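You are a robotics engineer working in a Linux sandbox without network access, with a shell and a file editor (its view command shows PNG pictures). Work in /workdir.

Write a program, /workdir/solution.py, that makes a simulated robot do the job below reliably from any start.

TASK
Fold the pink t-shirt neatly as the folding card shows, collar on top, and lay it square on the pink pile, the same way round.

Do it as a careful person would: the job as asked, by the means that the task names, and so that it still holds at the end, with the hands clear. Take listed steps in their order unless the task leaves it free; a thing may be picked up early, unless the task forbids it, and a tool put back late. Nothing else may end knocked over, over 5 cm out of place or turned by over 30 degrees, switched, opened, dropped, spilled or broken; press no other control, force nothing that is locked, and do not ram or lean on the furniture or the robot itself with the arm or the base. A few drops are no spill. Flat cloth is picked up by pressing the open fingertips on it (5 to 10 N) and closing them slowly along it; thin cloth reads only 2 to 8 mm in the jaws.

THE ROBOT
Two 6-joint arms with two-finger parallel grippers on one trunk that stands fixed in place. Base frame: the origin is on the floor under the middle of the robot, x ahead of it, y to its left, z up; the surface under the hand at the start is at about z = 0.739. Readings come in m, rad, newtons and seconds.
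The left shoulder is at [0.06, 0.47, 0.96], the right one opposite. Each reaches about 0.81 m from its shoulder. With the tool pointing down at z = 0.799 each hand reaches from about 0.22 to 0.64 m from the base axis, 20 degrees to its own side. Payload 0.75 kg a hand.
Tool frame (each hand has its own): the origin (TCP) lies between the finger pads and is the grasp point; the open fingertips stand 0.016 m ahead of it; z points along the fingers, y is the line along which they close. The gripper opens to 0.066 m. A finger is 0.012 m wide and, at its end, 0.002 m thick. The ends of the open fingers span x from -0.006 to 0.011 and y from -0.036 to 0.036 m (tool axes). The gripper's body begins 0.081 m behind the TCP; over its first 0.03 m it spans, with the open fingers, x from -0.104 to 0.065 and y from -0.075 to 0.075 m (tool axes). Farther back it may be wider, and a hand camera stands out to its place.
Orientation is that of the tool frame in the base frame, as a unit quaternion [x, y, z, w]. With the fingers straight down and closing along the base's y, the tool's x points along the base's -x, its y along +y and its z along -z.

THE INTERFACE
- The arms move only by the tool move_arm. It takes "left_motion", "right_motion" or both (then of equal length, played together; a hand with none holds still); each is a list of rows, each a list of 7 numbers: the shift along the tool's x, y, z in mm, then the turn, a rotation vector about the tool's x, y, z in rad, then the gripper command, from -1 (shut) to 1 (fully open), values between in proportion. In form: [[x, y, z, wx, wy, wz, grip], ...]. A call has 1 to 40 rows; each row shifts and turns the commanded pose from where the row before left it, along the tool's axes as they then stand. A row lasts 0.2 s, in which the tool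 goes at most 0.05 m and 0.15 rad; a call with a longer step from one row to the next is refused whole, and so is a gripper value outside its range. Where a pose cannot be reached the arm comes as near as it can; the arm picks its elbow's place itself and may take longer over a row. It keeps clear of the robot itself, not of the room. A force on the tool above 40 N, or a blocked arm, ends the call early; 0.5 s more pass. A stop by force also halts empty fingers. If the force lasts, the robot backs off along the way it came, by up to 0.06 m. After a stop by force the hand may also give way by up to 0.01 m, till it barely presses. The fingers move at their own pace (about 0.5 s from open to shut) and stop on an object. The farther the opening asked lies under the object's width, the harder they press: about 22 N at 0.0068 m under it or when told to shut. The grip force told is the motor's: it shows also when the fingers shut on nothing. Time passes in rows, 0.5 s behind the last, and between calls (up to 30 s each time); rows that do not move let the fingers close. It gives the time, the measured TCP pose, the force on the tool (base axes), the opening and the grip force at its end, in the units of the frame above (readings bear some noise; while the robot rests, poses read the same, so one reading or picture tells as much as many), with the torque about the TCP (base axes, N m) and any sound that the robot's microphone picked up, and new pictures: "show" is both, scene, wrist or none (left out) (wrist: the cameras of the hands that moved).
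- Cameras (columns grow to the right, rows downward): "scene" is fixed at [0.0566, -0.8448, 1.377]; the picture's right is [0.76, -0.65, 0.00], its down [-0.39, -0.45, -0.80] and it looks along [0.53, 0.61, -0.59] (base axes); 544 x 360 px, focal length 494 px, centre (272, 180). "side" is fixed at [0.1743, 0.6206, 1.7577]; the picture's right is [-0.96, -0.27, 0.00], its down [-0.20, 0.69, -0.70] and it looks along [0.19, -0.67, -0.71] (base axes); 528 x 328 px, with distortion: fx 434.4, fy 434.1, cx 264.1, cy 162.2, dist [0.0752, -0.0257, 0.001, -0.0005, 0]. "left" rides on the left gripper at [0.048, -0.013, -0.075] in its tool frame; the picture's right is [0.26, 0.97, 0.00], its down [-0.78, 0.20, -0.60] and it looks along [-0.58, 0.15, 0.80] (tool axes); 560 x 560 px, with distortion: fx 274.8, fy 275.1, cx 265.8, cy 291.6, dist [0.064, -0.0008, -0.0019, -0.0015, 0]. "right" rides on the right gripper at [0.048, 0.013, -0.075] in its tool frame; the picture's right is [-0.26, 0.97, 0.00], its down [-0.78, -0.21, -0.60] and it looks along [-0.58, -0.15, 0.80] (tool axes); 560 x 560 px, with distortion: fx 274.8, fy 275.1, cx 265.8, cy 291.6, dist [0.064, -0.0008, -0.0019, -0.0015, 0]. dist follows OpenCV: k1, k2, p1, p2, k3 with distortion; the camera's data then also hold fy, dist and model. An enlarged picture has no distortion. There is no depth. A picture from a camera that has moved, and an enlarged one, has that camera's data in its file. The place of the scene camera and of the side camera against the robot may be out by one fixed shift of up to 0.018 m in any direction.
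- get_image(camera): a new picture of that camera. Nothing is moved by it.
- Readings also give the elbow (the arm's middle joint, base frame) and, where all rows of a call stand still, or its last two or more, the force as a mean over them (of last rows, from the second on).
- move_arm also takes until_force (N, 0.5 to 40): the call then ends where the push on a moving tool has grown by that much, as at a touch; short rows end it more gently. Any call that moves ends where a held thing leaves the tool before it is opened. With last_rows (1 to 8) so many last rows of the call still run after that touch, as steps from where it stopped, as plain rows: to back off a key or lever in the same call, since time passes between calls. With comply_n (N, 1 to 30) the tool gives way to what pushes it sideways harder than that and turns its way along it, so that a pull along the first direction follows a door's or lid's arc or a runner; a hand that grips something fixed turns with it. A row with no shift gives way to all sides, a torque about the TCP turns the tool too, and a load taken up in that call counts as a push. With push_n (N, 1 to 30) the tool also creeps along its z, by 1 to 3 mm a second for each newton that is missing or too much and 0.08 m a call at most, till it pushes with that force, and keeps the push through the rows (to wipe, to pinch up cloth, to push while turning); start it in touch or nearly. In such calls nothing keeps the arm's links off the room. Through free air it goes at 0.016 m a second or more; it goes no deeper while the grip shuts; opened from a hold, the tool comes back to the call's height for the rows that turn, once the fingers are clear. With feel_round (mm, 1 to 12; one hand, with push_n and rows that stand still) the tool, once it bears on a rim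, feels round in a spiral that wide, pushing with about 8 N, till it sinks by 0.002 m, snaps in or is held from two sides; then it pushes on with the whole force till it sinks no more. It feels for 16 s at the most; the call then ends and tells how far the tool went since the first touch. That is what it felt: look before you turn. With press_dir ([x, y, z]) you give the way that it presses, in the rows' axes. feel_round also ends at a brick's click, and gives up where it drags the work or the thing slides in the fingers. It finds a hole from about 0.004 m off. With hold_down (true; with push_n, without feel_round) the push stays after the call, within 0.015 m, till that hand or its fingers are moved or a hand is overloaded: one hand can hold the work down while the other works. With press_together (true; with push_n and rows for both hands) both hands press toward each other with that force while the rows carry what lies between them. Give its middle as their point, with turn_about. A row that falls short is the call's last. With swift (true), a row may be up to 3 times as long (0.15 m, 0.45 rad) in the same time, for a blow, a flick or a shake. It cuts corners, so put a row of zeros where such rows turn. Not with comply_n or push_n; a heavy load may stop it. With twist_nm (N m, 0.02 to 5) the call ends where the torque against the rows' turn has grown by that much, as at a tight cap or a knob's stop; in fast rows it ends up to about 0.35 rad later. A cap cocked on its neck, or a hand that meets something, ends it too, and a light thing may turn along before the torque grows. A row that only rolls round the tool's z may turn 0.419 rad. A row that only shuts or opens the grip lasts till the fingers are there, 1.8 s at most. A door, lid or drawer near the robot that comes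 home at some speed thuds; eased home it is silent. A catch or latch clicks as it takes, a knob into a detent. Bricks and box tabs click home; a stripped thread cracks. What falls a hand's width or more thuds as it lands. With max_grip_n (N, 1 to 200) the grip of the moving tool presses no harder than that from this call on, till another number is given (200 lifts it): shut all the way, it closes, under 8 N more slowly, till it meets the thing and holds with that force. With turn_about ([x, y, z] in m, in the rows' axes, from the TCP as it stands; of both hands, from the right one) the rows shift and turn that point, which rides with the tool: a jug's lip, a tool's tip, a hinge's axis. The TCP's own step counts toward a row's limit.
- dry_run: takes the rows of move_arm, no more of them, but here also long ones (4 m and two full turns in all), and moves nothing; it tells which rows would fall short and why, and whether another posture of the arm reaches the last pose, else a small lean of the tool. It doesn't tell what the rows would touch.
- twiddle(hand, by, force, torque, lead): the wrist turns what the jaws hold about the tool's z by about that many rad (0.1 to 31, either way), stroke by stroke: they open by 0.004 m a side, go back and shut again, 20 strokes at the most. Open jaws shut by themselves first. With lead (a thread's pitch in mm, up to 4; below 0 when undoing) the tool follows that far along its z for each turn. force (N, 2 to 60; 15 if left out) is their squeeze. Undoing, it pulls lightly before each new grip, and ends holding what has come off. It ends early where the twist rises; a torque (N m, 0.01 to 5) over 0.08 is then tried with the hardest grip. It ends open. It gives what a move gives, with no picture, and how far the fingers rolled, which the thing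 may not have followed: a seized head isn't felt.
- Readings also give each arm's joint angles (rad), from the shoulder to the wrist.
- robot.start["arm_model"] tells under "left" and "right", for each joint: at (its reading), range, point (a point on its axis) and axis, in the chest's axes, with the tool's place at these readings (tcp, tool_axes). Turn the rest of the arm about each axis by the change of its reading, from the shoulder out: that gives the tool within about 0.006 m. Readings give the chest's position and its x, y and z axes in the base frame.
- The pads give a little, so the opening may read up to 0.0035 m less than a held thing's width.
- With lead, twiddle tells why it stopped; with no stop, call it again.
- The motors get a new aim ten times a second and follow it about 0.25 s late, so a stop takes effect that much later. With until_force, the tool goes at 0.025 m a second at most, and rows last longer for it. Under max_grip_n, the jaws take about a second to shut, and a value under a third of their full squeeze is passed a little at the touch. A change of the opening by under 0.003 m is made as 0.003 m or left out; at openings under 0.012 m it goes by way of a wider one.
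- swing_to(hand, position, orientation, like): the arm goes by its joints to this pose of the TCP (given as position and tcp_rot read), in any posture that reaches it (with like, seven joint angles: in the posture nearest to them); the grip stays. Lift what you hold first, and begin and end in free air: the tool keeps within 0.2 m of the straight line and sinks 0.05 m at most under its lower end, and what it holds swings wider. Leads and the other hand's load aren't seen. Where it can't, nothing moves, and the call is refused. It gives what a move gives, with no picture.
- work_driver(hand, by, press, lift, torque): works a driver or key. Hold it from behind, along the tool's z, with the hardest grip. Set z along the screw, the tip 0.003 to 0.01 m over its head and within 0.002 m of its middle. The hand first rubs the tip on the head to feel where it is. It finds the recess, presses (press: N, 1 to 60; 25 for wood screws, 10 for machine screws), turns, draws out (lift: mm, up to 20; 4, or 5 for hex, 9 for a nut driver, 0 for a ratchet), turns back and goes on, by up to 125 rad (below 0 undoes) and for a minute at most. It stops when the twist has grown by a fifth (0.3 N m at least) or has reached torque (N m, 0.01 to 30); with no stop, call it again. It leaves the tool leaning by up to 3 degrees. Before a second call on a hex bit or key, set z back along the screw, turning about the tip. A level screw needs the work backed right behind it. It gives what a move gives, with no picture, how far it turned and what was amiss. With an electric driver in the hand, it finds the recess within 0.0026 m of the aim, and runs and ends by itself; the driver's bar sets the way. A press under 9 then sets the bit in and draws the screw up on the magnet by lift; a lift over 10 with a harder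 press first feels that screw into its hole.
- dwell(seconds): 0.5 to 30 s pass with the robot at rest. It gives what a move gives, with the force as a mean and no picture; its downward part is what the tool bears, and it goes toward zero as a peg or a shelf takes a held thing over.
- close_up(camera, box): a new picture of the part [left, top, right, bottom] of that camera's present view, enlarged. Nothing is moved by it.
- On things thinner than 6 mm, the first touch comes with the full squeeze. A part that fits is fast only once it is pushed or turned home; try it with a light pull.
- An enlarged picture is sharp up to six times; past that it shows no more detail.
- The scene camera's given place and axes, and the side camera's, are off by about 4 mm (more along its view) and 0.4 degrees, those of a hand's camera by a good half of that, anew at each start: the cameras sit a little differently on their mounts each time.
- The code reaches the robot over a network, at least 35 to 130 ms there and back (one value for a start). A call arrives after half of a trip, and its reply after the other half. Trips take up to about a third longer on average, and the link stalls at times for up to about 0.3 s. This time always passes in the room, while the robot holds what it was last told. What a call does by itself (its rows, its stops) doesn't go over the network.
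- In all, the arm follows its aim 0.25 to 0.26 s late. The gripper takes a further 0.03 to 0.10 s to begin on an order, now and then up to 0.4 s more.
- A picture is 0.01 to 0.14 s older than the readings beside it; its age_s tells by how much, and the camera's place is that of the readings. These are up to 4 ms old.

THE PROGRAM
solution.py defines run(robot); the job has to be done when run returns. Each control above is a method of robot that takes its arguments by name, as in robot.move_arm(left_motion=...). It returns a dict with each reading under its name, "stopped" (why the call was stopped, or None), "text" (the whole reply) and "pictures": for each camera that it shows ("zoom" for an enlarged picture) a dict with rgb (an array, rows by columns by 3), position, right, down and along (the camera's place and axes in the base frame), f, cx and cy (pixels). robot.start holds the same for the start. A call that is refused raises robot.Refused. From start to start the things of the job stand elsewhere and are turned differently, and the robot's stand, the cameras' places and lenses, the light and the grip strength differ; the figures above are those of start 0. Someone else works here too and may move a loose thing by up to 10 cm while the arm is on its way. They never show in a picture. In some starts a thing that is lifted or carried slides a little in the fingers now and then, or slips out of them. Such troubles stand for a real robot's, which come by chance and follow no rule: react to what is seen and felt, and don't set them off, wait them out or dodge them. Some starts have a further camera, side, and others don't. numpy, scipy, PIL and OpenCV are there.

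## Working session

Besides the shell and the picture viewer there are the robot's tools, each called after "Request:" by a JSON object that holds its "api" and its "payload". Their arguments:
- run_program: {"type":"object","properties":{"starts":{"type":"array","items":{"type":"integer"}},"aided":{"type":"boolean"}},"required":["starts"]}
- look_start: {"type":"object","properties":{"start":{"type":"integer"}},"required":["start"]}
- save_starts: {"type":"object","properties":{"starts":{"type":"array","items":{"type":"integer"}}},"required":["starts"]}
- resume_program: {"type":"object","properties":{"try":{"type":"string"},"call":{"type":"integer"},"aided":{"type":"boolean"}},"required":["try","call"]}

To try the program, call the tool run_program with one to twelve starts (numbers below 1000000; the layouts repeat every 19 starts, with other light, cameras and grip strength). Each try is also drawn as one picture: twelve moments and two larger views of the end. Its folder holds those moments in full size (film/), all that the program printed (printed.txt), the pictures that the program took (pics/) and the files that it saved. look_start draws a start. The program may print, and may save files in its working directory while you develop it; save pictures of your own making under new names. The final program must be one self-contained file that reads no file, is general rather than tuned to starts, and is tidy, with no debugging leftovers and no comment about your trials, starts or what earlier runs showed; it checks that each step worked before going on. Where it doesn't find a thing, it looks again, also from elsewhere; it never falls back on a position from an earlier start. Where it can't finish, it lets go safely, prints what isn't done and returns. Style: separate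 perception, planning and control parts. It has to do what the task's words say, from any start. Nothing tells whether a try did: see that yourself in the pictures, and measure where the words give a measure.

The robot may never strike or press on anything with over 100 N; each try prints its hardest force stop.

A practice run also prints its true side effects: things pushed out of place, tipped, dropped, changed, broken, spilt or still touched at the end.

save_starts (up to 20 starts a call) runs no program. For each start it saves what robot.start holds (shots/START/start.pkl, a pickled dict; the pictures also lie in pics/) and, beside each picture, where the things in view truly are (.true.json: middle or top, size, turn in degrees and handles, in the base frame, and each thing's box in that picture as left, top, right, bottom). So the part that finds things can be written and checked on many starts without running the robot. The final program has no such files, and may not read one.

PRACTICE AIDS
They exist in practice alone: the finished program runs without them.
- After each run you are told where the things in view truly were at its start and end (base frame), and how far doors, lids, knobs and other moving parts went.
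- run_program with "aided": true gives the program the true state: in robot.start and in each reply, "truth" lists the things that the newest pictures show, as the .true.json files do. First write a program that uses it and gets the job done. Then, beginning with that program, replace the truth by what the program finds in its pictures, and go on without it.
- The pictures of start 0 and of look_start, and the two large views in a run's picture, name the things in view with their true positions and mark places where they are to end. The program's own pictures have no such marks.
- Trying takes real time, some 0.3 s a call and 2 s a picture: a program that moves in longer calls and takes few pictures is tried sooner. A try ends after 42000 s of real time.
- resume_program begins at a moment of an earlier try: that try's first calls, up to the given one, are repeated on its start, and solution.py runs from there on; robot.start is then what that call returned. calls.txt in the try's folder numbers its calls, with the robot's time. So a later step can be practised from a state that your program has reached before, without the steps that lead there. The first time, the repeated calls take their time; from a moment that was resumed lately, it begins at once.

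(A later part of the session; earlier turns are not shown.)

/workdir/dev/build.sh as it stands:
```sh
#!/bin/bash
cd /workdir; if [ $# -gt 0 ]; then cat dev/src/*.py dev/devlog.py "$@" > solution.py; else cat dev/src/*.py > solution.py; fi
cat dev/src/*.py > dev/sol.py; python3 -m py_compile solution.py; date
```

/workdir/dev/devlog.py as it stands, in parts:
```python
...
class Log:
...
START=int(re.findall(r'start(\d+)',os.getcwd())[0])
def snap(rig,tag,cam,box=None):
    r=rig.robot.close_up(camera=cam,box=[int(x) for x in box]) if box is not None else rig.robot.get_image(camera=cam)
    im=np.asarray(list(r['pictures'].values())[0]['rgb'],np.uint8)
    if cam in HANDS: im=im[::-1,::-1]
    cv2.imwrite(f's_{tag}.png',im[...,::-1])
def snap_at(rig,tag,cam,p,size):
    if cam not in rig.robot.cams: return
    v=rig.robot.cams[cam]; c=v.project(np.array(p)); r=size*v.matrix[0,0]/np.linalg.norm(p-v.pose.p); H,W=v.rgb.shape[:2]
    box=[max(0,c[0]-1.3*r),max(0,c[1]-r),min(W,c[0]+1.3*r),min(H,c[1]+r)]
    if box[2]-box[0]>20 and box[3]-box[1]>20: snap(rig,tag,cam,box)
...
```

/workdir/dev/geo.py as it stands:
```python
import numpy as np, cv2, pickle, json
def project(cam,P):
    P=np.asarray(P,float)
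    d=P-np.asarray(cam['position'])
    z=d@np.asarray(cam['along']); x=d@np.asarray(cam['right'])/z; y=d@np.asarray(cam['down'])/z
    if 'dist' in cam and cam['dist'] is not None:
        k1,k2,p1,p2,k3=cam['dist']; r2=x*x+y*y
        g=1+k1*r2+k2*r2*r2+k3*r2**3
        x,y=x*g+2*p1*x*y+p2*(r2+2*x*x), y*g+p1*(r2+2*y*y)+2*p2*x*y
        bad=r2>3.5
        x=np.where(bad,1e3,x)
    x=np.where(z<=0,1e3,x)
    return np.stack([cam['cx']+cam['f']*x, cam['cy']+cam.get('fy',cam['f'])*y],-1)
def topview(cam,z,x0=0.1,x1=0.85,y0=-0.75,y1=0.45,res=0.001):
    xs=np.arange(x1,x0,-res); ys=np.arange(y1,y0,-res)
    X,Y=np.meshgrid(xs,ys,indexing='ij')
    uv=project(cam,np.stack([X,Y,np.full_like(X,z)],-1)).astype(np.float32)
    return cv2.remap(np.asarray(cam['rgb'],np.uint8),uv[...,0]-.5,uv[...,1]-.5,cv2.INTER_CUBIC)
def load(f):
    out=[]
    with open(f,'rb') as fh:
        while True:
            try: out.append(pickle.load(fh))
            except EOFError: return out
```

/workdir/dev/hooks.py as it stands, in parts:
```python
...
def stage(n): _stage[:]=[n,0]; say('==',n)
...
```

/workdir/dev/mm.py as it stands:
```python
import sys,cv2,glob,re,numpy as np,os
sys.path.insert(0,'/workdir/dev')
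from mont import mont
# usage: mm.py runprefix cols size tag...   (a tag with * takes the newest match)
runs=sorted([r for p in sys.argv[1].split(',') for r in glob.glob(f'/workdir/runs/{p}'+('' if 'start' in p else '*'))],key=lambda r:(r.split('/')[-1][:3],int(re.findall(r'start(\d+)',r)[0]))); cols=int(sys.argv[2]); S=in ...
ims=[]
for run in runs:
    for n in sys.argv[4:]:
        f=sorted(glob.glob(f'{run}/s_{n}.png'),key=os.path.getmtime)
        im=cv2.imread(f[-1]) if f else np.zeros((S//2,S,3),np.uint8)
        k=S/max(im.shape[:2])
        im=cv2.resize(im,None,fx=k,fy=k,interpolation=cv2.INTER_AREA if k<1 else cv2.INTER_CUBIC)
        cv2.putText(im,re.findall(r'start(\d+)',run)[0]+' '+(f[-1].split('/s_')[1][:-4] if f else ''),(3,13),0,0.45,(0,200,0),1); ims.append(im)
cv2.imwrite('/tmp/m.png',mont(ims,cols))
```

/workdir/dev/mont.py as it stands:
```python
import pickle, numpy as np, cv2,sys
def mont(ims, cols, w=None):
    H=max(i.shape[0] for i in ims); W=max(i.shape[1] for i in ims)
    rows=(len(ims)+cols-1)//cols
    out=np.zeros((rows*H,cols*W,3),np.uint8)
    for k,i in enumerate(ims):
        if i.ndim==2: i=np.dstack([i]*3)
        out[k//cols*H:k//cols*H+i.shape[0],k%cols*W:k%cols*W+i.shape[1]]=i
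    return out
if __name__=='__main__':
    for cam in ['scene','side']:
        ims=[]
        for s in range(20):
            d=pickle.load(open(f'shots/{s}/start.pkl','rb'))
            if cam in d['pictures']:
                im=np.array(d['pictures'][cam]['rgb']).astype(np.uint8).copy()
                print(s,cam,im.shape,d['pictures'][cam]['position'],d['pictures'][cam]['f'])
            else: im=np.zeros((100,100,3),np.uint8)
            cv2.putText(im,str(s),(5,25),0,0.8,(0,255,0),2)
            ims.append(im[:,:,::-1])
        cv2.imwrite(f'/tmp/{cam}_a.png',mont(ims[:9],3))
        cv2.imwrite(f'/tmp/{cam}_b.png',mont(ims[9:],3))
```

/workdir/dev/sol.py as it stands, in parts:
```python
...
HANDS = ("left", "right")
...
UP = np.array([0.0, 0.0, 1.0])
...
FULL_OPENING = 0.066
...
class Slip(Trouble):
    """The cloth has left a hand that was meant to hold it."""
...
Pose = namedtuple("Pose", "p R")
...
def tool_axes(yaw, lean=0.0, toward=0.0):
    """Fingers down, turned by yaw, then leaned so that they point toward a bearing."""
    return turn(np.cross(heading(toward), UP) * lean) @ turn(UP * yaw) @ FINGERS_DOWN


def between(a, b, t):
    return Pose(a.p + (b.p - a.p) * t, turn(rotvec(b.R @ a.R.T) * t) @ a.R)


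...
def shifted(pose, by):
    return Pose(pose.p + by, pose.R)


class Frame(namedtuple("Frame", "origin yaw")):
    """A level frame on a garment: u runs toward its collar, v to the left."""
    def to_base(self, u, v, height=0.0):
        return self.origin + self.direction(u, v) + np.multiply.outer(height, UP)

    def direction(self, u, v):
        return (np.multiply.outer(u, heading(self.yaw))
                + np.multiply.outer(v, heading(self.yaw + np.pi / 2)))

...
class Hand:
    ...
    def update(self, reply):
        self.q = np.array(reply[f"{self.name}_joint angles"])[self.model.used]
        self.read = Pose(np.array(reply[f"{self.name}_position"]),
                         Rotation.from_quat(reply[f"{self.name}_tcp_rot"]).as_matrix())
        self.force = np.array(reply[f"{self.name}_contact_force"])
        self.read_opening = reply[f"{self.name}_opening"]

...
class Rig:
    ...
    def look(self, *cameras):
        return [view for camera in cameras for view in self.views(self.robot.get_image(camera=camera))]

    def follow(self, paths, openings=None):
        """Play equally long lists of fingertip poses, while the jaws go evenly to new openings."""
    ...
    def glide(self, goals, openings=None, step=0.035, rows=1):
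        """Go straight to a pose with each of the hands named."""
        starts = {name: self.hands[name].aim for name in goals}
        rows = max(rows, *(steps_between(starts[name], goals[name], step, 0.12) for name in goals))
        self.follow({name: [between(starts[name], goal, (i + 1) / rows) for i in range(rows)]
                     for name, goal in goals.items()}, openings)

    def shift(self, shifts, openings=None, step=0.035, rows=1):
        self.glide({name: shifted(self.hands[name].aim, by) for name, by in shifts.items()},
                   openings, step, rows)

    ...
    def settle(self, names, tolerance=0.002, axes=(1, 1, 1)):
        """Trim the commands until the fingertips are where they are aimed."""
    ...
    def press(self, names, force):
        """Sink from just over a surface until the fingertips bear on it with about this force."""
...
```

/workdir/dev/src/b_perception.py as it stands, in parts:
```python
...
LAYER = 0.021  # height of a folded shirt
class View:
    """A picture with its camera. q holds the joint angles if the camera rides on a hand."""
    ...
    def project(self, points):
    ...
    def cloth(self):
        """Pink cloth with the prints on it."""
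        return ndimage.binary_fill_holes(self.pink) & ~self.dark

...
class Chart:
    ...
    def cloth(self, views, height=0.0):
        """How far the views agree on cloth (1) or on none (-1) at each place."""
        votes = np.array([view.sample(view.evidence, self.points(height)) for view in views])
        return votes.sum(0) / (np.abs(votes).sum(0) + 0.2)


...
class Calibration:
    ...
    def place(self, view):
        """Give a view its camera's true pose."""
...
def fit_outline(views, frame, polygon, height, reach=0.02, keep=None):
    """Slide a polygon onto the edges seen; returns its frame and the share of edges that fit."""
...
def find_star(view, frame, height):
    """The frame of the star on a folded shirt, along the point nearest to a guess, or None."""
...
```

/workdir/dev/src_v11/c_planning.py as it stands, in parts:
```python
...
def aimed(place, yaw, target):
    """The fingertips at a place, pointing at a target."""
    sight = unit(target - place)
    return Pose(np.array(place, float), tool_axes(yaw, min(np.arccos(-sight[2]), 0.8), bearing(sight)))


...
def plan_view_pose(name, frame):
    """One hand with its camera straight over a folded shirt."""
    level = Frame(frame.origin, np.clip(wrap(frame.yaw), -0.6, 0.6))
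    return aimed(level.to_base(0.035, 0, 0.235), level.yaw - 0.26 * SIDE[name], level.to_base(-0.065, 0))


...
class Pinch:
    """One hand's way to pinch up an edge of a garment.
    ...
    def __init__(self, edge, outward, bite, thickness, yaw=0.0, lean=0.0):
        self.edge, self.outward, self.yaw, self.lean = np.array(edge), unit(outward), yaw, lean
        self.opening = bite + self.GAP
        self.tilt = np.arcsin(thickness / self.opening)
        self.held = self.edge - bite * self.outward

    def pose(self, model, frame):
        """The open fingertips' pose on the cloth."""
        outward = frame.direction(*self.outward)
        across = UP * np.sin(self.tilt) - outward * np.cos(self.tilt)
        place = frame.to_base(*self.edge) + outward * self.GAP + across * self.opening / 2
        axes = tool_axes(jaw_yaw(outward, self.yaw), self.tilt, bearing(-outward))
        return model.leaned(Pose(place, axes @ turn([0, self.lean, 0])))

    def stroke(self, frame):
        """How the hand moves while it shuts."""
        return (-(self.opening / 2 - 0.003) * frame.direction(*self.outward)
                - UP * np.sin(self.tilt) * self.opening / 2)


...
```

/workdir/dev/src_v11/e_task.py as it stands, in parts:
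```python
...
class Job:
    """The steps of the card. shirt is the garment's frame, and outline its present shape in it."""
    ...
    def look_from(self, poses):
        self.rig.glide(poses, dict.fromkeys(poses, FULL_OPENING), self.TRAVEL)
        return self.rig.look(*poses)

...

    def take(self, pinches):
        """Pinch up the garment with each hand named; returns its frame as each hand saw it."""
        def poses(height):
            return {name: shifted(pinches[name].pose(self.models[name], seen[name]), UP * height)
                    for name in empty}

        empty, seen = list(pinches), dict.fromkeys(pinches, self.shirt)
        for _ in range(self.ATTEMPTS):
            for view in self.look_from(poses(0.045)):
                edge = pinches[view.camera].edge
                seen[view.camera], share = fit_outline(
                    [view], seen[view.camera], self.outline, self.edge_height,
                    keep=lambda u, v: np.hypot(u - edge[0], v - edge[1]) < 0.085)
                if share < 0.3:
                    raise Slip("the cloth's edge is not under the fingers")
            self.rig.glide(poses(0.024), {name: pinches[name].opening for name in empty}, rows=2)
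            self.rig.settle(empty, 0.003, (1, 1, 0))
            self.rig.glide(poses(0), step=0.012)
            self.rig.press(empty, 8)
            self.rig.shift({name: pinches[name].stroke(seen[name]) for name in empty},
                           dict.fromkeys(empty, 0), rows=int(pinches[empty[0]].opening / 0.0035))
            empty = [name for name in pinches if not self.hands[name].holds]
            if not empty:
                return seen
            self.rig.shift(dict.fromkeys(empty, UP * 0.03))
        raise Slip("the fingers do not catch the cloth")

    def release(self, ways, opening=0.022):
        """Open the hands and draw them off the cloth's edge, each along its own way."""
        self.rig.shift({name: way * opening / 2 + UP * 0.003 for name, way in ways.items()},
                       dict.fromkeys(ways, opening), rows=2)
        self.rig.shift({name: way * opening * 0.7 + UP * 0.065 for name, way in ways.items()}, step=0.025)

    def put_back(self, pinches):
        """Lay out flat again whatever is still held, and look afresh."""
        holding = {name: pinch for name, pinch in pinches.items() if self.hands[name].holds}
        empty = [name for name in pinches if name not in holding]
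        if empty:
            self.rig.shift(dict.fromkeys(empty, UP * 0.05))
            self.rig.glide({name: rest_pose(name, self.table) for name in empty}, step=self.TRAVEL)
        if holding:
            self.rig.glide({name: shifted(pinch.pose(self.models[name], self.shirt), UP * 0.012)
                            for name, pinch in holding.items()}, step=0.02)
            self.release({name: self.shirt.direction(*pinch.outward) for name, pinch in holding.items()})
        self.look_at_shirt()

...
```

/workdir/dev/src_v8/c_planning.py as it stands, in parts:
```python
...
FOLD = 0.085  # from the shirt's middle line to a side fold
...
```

```bash
cd /workdir && python3 - <<'E'
p='dev/src/e_task.py'; s=open(p).read()
old=s[s.index('    def take(self, pinches):'):s.index('    def release(')]
new='''    def pinch(self, pinches, frames):
        """Press the open fingertips on the cloth and close them slowly along it."""
        def poses(height):
            return {name: pinch.pose(self.models[name], frames[name], height) for name, pinch in pinches.items()}

        openings = {name: pinch.opening for name, pinch in pinches.items()}
        self.rig.glide(poses(0.024), openings, rows=2)
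        self.rig.settle(pinches, 0.003, (1, 1, 0))
        self.rig.glide(poses(0), step=0.012)
        self.rig.press(pinches, 8)
        self.rig.shift({name: pinch.stroke(frames[name]) for name, pinch in pinches.items()},
                       dict.fromkeys(pinches, 0), rows=int(max(openings.values()) / 0.0035))

    def take(self, pinches):
        """Sight an edge from close by and pinch it up; returns the garment's frame as each hand saw it."""
        empty, seen = pinches, dict.fromkeys(pinches, self.shirt)
        for _ in range(self.ATTEMPTS):
            for view in self.look_from({name: pinch.pose(self.models[name], seen[name], 0.045)
                                        for name, pinch in empty.items()}):
                edge = pinches[view.camera].edge
                seen[view.camera], share = fit_outline(
                    [view], seen[view.camera], self.outline, self.edge_height,
                    keep=lambda u, v: np.hypot(u - edge[0], v - edge[1]) < 0.085)
                if share < 0.3:
                    raise Slip("the cloth's edge is not under the fingers")
            self.pinch(empty, seen)
            empty = {name: pinch for name, pinch in pinches.items() if not self.hands[name].holds}
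            if not empty:
                return seen
            self.rig.shift(dict.fromkeys(empty, UP * 0.03))
        raise Slip("the fingers do not catch the cloth")

'''
s=s.replace(old,new).replace("shifted(pinch.pose(self.models[name], self.shirt), UP * 0.012)","pinch.pose(self.models[name], self.shirt, 0.012)")
open(p,'w').write(s)
p='dev/src/c_planning.py'; s=open(p).read()
s=s.replace('''    def pose(self, model, frame):
        """The open fingertips' pose on the cloth."""''','''    def pose(self, model, frame, height=0.0):
        """The open fingertips' pose on the cloth, or over it."""''').replace("frame.to_base(*self.edge) + outward","frame.to_base(*self.edge, height) + outward")
s=s.replace('''        self.opening = bite + self.GAP
        self.tilt = np.arcsin(thickness / self.opening)
''','''        self.span, self.thickness = bite + self.GAP, thickness
        self.opening, self.tilt = np.hypot(thickness, self.span), np.arctan2(thickness, self.span)
''').replace('''        return (-(self.opening / 2 - 0.003) * frame.direction(*self.outward)
                - UP * np.sin(self.tilt) * self.opening / 2)''','''        return -(self.span / 2 - 0.003) * frame.direction(*self.outward) - UP * self.thickness / 2''')
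open(p,'w').write(s)
E
cat > dev/resume.py <<'E'
def rebuild(robot,run,call):
    S=pickle.load(open(f'/workdir/runs/{run}_start{START}/state_{call}.pkl','rb')); robot=Log(robot); robot.start=S['start']
    job=Job(robot); rig=job.rig; rig.calibration.fixed=S['fixed']; robot.last_move=robot.last=S['last']
    for h,H in rig.hands.items():
        H.model.errors[:]=S['errors'][h]; H.update(S['last']); d=S['hands'][h]; vars(H).update(d,command=Pose(*d['command']),aim=Pose(*d['aim']))
    for k,(t,v) in S['job'].items(): setattr(job,k,Frame(*v) if t=='F' else v)
    robot.cams={c:rig.calibration.place(View(c,p)) for c,p in robot.start['pictures'].items() if c not in HANDS}
    return job
def shots(rig,tag,p,size=0.14):
    snap_at(rig,tag,'scene',p,size)
    v=rig.robot.cams.get('L')
    if v is not None:
        c=v.project(np.array(p)); r=size*v.matrix[0,0]/np.linalg.norm(p-v.pose.p)
        snap(rig,tag+'l','left',np.clip([c[0]-1.3*r,c[1]-r,c[0]+1.3*r,c[1]+r],0,560))
def watch(job,y=-0.05):
    job.rig.glide({'left':aimed(np.array([0.33,y,0.88]),-1.3,job.pile.origin+[0,0.1,0])},{'left':FULL_OPENING},step=0.045)
    job.rig.robot.cams['L']=job.rig.look('left')[0]
def finish(job):
    stage('E'); view,=job.look_from({'right':plan_view_pose('right',job.pile)}); find_star(view,job.pile,LAYER); shots(job.rig,'End',job.pile.origin,0.1)
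    print(''.join(open('dev.txt').readlines()[-5:]))
def run(robot):
    q=open('/workdir/dev/queue.txt').read().strip().split('\n'); n=int(os.getcwd().split('/')[-1][:3])
    cmd=dict(l.split(' ',1) for l in q)[str(n)]; print(cmd)
    exec(cmd,dict(globals(),R=lambda run,call:rebuild(robot,run,call)))
E
cat > dev/e9.py <<'E'
def page(job,bite=0.035,thick=0.010,u=0.0,high=0.14,lean=1.15,land=-0.06,zl=0.016,y=-0.05):
    rig,pile,pk=job.rig,job.pile,job.shirt; H=job.hands['right']; watch(job,y)
    P=Pinch((u,FOLD),(0,1),bite,thick)
    rig.glide({'right':P.pose(H.model,pk,0.05)},step=0.045); job.pinch({'right':P},{'right':pk}); shots(rig,'K0',H.aim.p,0.07)
    W=2*FOLD-bite; a=H.aim; foot=Frame(np.r_[pile.origin[:2],job.table],pile.yaw)
    up=Pose(foot.to_base(u,0.105,high),tool_axes(pile.yaw))
    path=[]
    for t in np.linspace(0,1,11)[1:]:
        p=a.p+(up.p-a.p)*(1-np.cos(t*np.pi/2))**0.8; p[2]=a.p[2]+(up.p[2]-a.p[2])*np.sin(t*np.pi/2); path.append(Pose(p,between(a,up,t).R))
    rig.follow({'right':path}); shots(rig,'Ka',H.aim.p-UP*0.06)
    b=Pose(pile.to_base(u,land,zl),tool_axes(pile.yaw,lean,pile.yaw+np.pi/2)); path=[]
    for t in np.linspace(0,1,13)[1:]:
        p=up.p+(b.p-up.p)*t; p[2]=np.interp(t,[0,0.4,0.85,1],[up.p[2],up.p[2]-0.015,b.p[2]+0.012,b.p[2]]); path.append(Pose(p,between(up,b,min(1,1.2*t)).R))
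    rig.follow({'right':path[:6]}); shots(rig,'Kb',H.aim.p-UP*0.05)
    rig.follow({'right':path[6:]}); shots(rig,'Kc',pile.to_base(0,0,0.02),0.12)
    back=-b.R[:,2]; top=pile.direction(0,1)*np.cos(lean)+UP*np.sin(lean)
    rig.shift({'right':top*0.008},{'right':0.03},rows=3); shots(rig,'Kd',pile.to_base(0,0,0.02),0.12)
    rig.shift({'right':pile.direction(0,-0.06)+UP*0.005},step=0.015); rig.shift({'right':UP*0.08})
    finish(job)
E
cat > dev/queue.txt <<'E'
12 page(R('011',133))
13 page(R('011',133),bite=0.028,thick=0.020,land=-0.066,high=0.16)
E
dev/build.sh dev/hooks.py dev/e9.py dev/resume.py; sed -n 130,136p runs/011_start15/calls.txt
```

```text
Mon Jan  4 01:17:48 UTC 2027
130 186.5 s move_arm
131 187.8 s move_arm
132 189.6 s move_arm
133 189.8 s get_image
134 191.6 s move_arm
135 191.7 s get_image
136 193.3 s move_arm
```

Request:
{"api": "resume_program", "payload": {"try": "011_start15", "call": 133, "aided": true}}

```text
start 15: the program ran to its end; ended at 217 s after 28 calls; force stops 0; side effects: none; picture: runs/012_start15/film.png
truly, at the start (base frame, m): pink t-shirt middle [0.415, -0.084, 0.736], its own corners (two of the hem, then the upper outer ends) [[0.203, -0.225, 0.736], [0.217, 0.076, 0.736], [0.527, 0.141, 0.737], [0.505, -0.319, 0.737]], the middle of its top edge [0.595, -0.092, 0.736], 100% lying open; folded pink t-shirt middle [0.409, -0.549, 0.764], turned -123.0 degrees; folded pink t-shirt middle [0.41, -0.544, 0.744], turned -125.0 degrees
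truly, at the end (base frame, m): pink t-shirt middle [0.393, -0.531, 0.784], its own corners (two of the hem, then the upper outer ends) [[0.521, -0.504, 0.768], [0.451, -0.626, 0.789], [0.436, -0.502, 0.781], [0.402, -0.573, 0.786]], the middle of its top edge [0.484, -0.568, 0.78], 30% lying open; folded pink t-shirt middle [0.402, -0.565, 0.764], turned -121.0 degrees; folded pink t-shirt middle [0.408, -0.548, 0.744], turned -125.0 degrees; folding card middle [0.776, -0.556, 0.867], turned -92.0 degrees
page(R('011',133))
[26] clos 0s t=None scene
E1 star [-17.  14.] 11.7 [17. 11.]
E1 true [[-98, -64], [63, -70], [67, 120], [-114, 95]] ([[71, 114], [73, -27], [-3, 72], [4, -7], [72, 40]], 44)
[27] clos 0s t=None scene
[28] clos 0s t=None left
```

```bash
cd /workdir && python3 dev/mm.py 012 4 440 K0 K0l Ka Kal Kb Kbl Kc Kcl Kd End Endl E1; cat runs/012_start15/dev.txt | grep move
```

```text
[1] move 2s t=193.2 | l [331 -50 877] e[ 1.1 -0.2 -2.6] F[-4  5  3] o64.1 
[3] move 1s t=195.0 | r [ 450 -247  790] e[-1.4 -2.2  0.2] F[2 1 2] o64.1 
[4] move 6s t=196.5 | r [ 452 -247  762] e[ 0.4 -2.9 -1.5] F[1 0 2] o45.1 
[5] move 9s t=197.8 | r [ 451 -247  740] e[ 0.1 -3.   0.7] F[ 0 -1  4] o45.1 
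[6] move 7s t=198.6 | r [ 451 -247  740] e[ 0.2 -2.9  2.3] F[-2 -2  8] o45.0 
[7] move 30s t=201.7 | r [ 451 -255  740] e[1.9 7.9 7.4] F[5 4 6] o8.6 
[10] move 22s t=204.7 | r [ 469 -454  869] e[-3.9  4.3 -5.5] F[ 4  2 -3] o8.4 
[13] move 17s t=206.9 | r [ 427 -522  846] e[-0.7  5.1 -1.7] F[1 0 3] o8.2 
[16] move 20s t=209.0 | r [ 387 -589  791] e[ 4.1  7.2 -2. ] F[-3  4  2] o8.0 
[19] move 12s t=210.6 | r [ 385 -587  796] e[ 1.   6.6 -3.5] F[ 3 -3 -5] o30.0 
[22] move 13s t=212.5 | r [ 354 -639  802] e[ 2.6  5.6 -3. ] F[-2  4  2] o30.0 
[23] move 1s t=213.8 | r [ 352 -637  879] e[ 0.6  7.2 -5.9] F[ 2 -4 -3] o30.0 
[24] move 2s t=216.6 | r [ 445 -564 1009] e[ 0.3  1.7 -3. ] F[-7  2 -3] o66.0 
```

View /tmp/m.png

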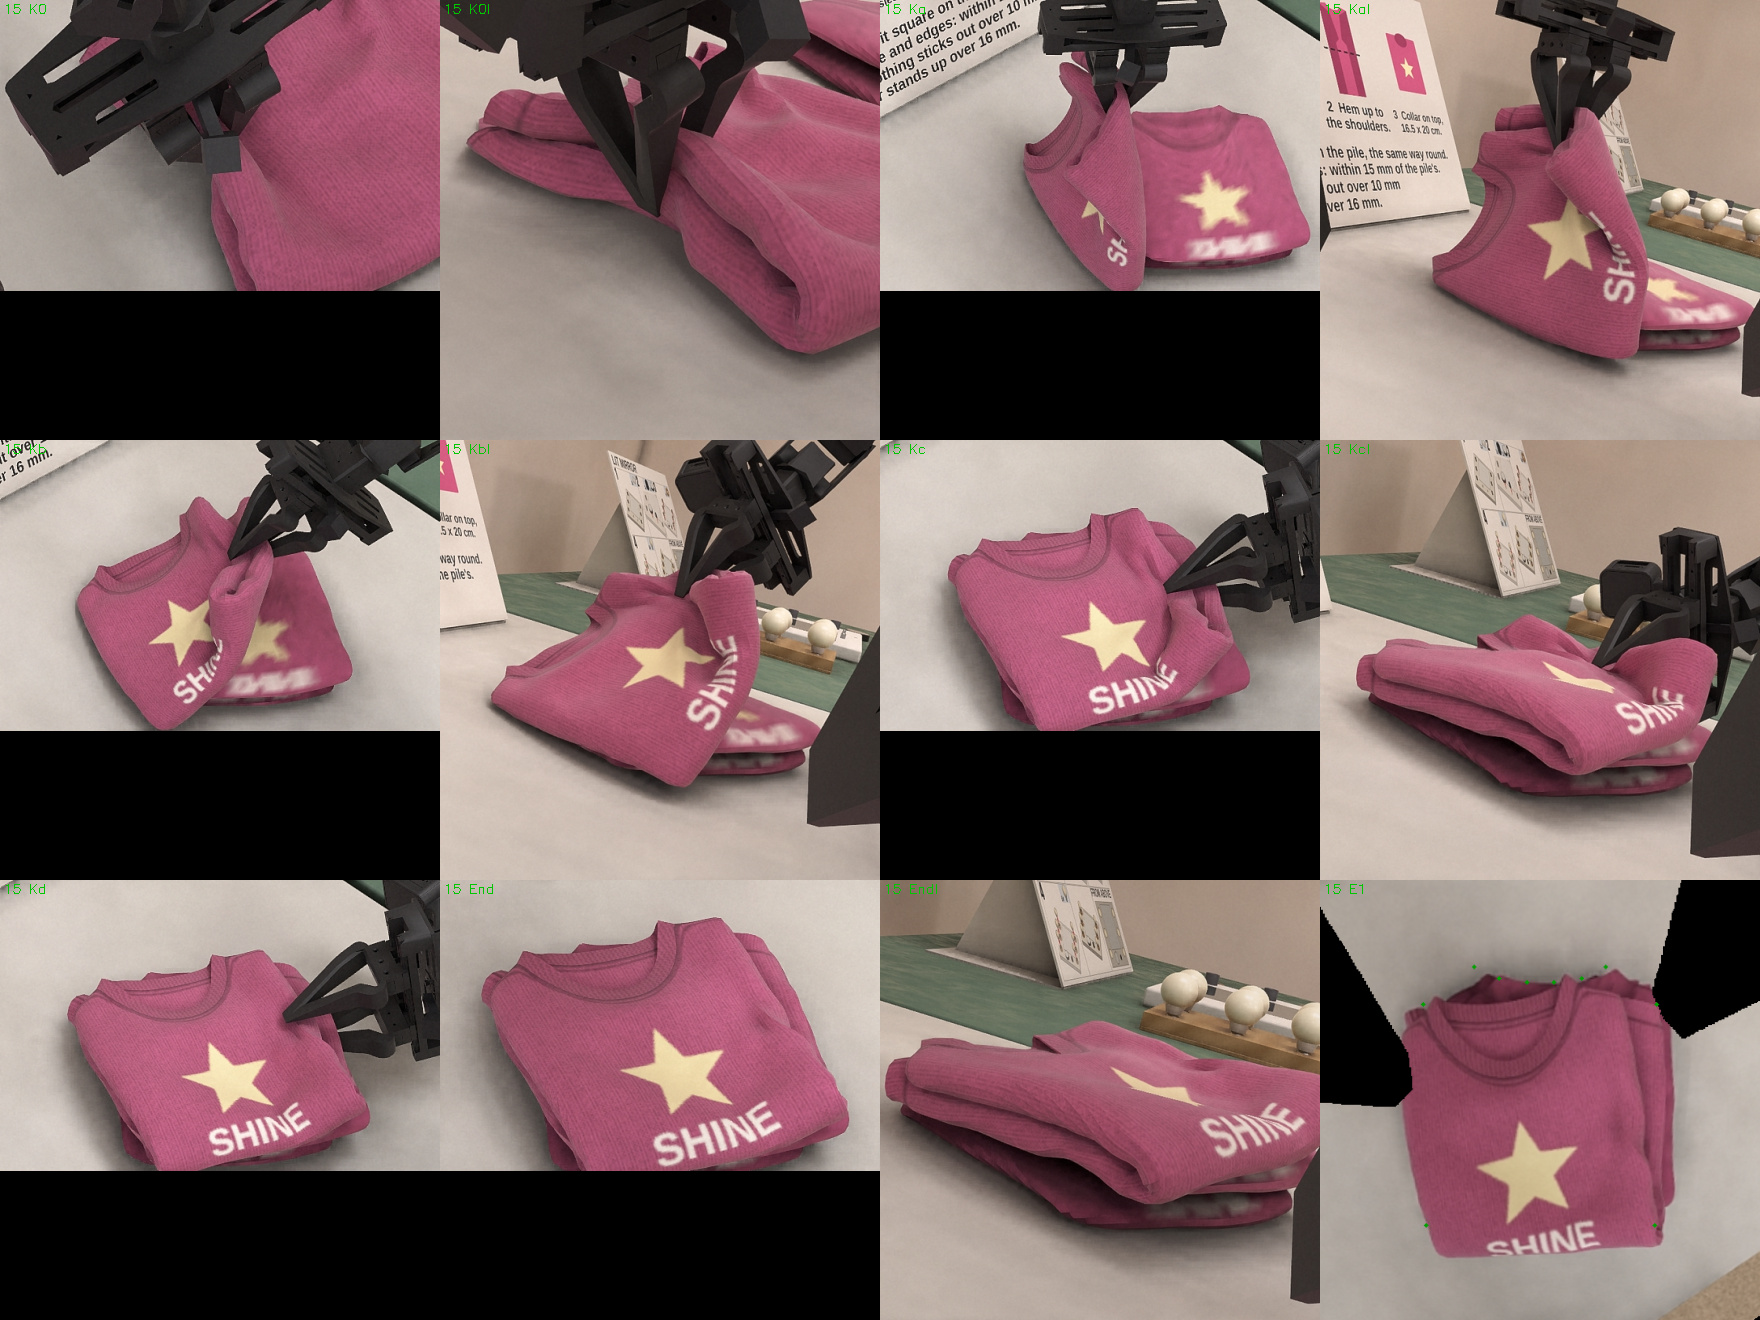

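```bash
cd /workdir && cat > dev/ptrack.py <<'E'
import sys,glob,numpy as np; sys.path.insert(0,'/workdir/dev')
from geo import load
for run in sorted(glob.glob(f'/workdir/runs/{sys.argv[1]}*')):
    last=None; out=[]
    for i,(n,kw,r) in enumerate(load(run+'/log.pkl')):
        P=sorted([t for t in r.get('truth') or [] if t['name'].startswith('folded')],key=lambda t:t['centre'][2])
        if len(P)==2:
            k=(round(P[1]['centre'][0]*1000),round(P[1]['centre'][1]*1000),round(P[1]['yaw']))
            if k!=last: out.append((i,k)); last=k
    print(run.split('/')[-1],out)
E
python3 dev/ptrack.py 011; python3 dev/ptrack.py 012; grep -B3 "^release" runs/011_start{5,13,15,16,17,18}/dev.txt | grep clos | awk 'NR%4==0'
```

```text
011_start1 [(0, (500, -379, -109))]
011_start12 [(0, (405, -286, -89))]
011_start13 [(0, (340, -482, -109)), (153, (341, -487, -109))]
011_start15 [(0, (409, -549, -123)), (140, (400, -572, -122)), (149, (411, -598, -132))]
011_start16 [(0, (453, -518, -65)), (165, (456, -520, -65))]
011_start17 [(0, (413, -388, -109)), (165, (410, -409, -106)), (177, (411, -410, -106)), (187, (412, -410, -106)), (198, (413, -411, -106))]
011_start18 [(0, (416, -388, -61))]
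011_start2 [(0, (327, -517, -87))]
011_start3 [(0, (379, -537, -83))]
011_start4 [(0, (405, -519, -111))]
011_start5 [(0, (406, -392, -115)), (139, (401, -412, -114)), (150, (410, -427, -119)), (167, (410, -426, -119)), (168, (410, -427, -119))]
011_start7 [(0, (403, -452, -68))]
012_start15 [(0, (409, -549, -123)), (16, (402, -565, -121))]
runs/011_start5/dev.txt-[140] clos 3s t=None scene
runs/011_start13/dev.txt-[143] clos 1s t=None scene
runs/011_start15/dev.txt-[141] clos 2s t=None scene
runs/011_start16/dev.txt-[157] clos 1s t=None scene
runs/011_start17/dev.txt-[136] clos 3s t=None scene
runs/011_start18/dev.txt-[106] clos 4s t=None scene
```

```bash
cd /workdir && cat > dev/e9.py <<'E'
def page(job,bite=0.035,thick=0.010,u=0.0,high=0.14,lean=1.15,land=-0.06,zl=0.016,y=-0.05,v0=0.105,roll=0.0):
    rig,pile,pk=job.rig,job.pile,job.shirt; H=job.hands['right']; watch(job,y)
    P=Pinch((u,FOLD),(0,1),bite,thick)
    rig.glide({'right':P.pose(H.model,pk,0.05)},step=0.045); job.pinch({'right':P},{'right':pk}); shots(rig,'K0',H.aim.p,0.07)
    W=2*FOLD-bite; a=H.aim; foot=Frame(np.r_[pile.origin[:2],job.table],pile.yaw)
    up=Pose(foot.to_base(u,v0,high),tool_axes(pile.yaw,roll,pile.yaw+np.pi/2))
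    path=[]
    for t in np.linspace(0,1,13)[1:]:
        p=a.p+(up.p-a.p)*(1-np.cos(t*np.pi/2))**0.8; p[2]=a.p[2]+(up.p[2]-a.p[2])*np.sin(t*np.pi/2); path.append(Pose(p,between(a,up,t).R))
    rig.follow({'right':path}); shots(rig,'Ka',H.aim.p-UP*0.06)
    b=Pose(pile.to_base(u,land,zl),tool_axes(pile.yaw,lean,pile.yaw+np.pi/2)); path=[]
    for t in np.linspace(0,1,13)[1:]:
        p=up.p+(b.p-up.p)*np.sin(t*np.pi/2); p[2]=b.p[2]+(up.p[2]-b.p[2])*np.cos(t*np.pi/2); path.append(Pose(p,between(up,b,min(1,1.2*t)).R))
    rig.follow({'right':path[:5]}); shots(rig,'Kb',H.aim.p-UP*0.05)
    rig.follow({'right':path[5:]}); shots(rig,'Kc',pile.to_base(0,0,0.02),0.12)
    back=-b.R[:,2]; top=pile.direction(0,1)*np.cos(lean)+UP*np.sin(lean)
    rig.shift({'right':top*0.008},{'right':0.03},rows=3); shots(rig,'Kd',pile.to_base(0,0,0.02),0.12)
    rig.shift({'right':pile.direction(0,-0.06)+UP*0.005},step=0.015); rig.shift({'right':UP*0.08})
    finish(job)
E
cat > dev/queue.txt <<'E'
13 page(R('011',133),bite=0.025,thick=0.020,land=-0.069,high=0.175,roll=0.3)
14 page(R('011',133),bite=0.035,thick=0.010,land=-0.06,high=0.175,roll=0.6)
E
dev/build.sh dev/hooks.py dev/e9.py dev/resume.py
```

```text
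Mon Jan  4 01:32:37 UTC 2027
```

Request:
{"api": "resume_program", "payload": {"try": "011_start15", "call": 133, "aided": true}}

```text
start 15: the program ran to its end; ended at 218 s after 29 calls; force stops 0; side effects: none; picture: runs/013_start15/film.png
truly, at the start (base frame, m): pink t-shirt middle [0.415, -0.084, 0.736], its own corners (two of the hem, then the upper outer ends) [[0.203, -0.225, 0.736], [0.217, 0.076, 0.736], [0.527, 0.141, 0.737], [0.505, -0.319, 0.737]], the middle of its top edge [0.595, -0.092, 0.736], 100% lying open; folded pink t-shirt middle [0.409, -0.549, 0.764], turned -123.0 degrees; folded pink t-shirt middle [0.41, -0.544, 0.744], turned -125.0 degrees
truly, at the end (base frame, m): pink t-shirt middle [0.405, -0.524, 0.785], its own corners (two of the hem, then the upper outer ends) [[0.537, -0.5, 0.736], [0.434, -0.618, 0.776], [0.445, -0.499, 0.78], [0.424, -0.546, 0.79]], the middle of its top edge [0.486, -0.574, 0.777], 31% lying open; folded pink t-shirt middle [0.409, -0.549, 0.764], turned -123.0 degrees; folded pink t-shirt middle [0.41, -0.544, 0.744], turned -125.0 degrees; folding card middle [0.776, -0.556, 0.867], turned -92.0 degrees
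page(R('011',133),bite=0.025,thick=0.020,land=-0.069,high=0.175,roll=0.3)
[27] clos 0s t=None scene
E1 star [-7. 20.] 3.9 [33. 10.]
E1 true [[-96, -69], [73, -66], [82, 114], [-99, 99]] ([[81, 111], [59, -44], [3, 62], [11, 11], [78, 21]], 47)
[28] clos 0s t=None scene
[29] clos 0s t=None left
```

Request:
{"api": "resume_program", "payload": {"try": "011_start15", "call": 133, "aided": true}}

```text
start 15: the program ran to its end; ended at 217 s after 28 calls; force stops 0; side effects: none; picture: runs/014_start15/film.png
truly, at the start (base frame, m): pink t-shirt middle [0.415, -0.084, 0.736], its own corners (two of the hem, then the upper outer ends) [[0.203, -0.225, 0.736], [0.217, 0.076, 0.736], [0.527, 0.141, 0.737], [0.505, -0.319, 0.737]], the middle of its top edge [0.595, -0.092, 0.736], 100% lying open; folded pink t-shirt middle [0.409, -0.549, 0.764], turned -123.0 degrees; folded pink t-shirt middle [0.41, -0.544, 0.744], turned -125.0 degrees
truly, at the end (base frame, m): pink t-shirt middle [0.406, -0.532, 0.787], its own corners (two of the hem, then the upper outer ends) [[0.534, -0.499, 0.736], [0.449, -0.632, 0.782], [0.439, -0.51, 0.779], [0.443, -0.55, 0.78]], the middle of its top edge [0.483, -0.582, 0.778], 31% lying open; folded pink t-shirt middle [0.409, -0.549, 0.764], turned -123.0 degrees; folded pink t-shirt middle [0.41, -0.544, 0.744], turned -125.0 degrees; folding card middle [0.776, -0.556, 0.867], turned -92.0 degrees
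page(R('011',133),bite=0.035,thick=0.010,land=-0.06,high=0.175,roll=0.6)
[26] clos 0s t=None scene
E1 star [-5. 10.] 2.2 [37. 22.]
E1 true [[-93, -73], [69, -90], [80, 109], [-88, 98]] ([[78, 110], [79, -48], [4, 49], [29, 18], [80, 13]], 41)
[27] clos 0s t=None scene
[28] clos 0s t=None left
```

```bash
cd /workdir; python3 dev/mm.py 013,014 4 400 K0l Ka Kal Kbl Kc End Endl E1; cat runs/013_start15/dev.txt | grep move
```

```text
[1] move 2s t=193.0 | l [331 -49 877] e[ 0.9  0.9 -3. ] F[-4  5  3] o64.1 
[3] move 1s t=195.2 | r [ 452 -238  794] e[ 0.6  1.4 -0.3] F[-7 -7  2] o64.1 
[4] move 3s t=196.8 | r [ 454 -238  769] e[ 2.1  1.2 -0. ] F[-4 -4  3] o39.1 
[5] move 5s t=198.0 | r [ 455 -237  747] e[3.1 2.6 2.1] F[0 0 2] o39.1 
[6] move 6s t=198.9 | r [ 455 -237  746] e[3.1 2.9 3.4] F[-2 -1  4] o38.9 
[7] move 5s t=199.8 | r [ 455 -236  746] e[3.1 2.9 4.7] F[-6 -4  8] o38.8 
[8] move 26s t=202.6 | r [ 452 -246  740] e[1.4 7.6 9.7] F[4 5 8] o7.0 
[11] move 30s t=206.0 | r [ 469 -455  907] e[-3.7  3.5 -2.8] F[ 8  0 -2] o6.1 
[14] move 16s t=207.9 | r [ 414 -542  884] e[-0.8  5.6 -1.8] F[1 0 1] o6.1 
[17] move 20s t=210.3 | r [ 381 -598  790] e[ 3.5  6.6 -2.3] F[-1  3  3] o6.0 
[20] move 9s t=211.8 | r [ 380 -595  796] e[ 1.   6.1 -4. ] F[ 2 -3 -5] o30.0 
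[23] move 8s t=213.7 | r [ 348 -645  801] e[ 1.9  6.4 -3.7] F[-2  5  3] o30.0 
[24] move 1s t=215.0 | r [ 347 -645  878] e[ 0.7  6.8 -6.4] F[ 2 -4 -3] o30.0 
[25] move 1s t=217.7 | r [ 445 -564 1008] e[-0.1  1.9 -4. ] F[-8  2 -3] o65.8 
```

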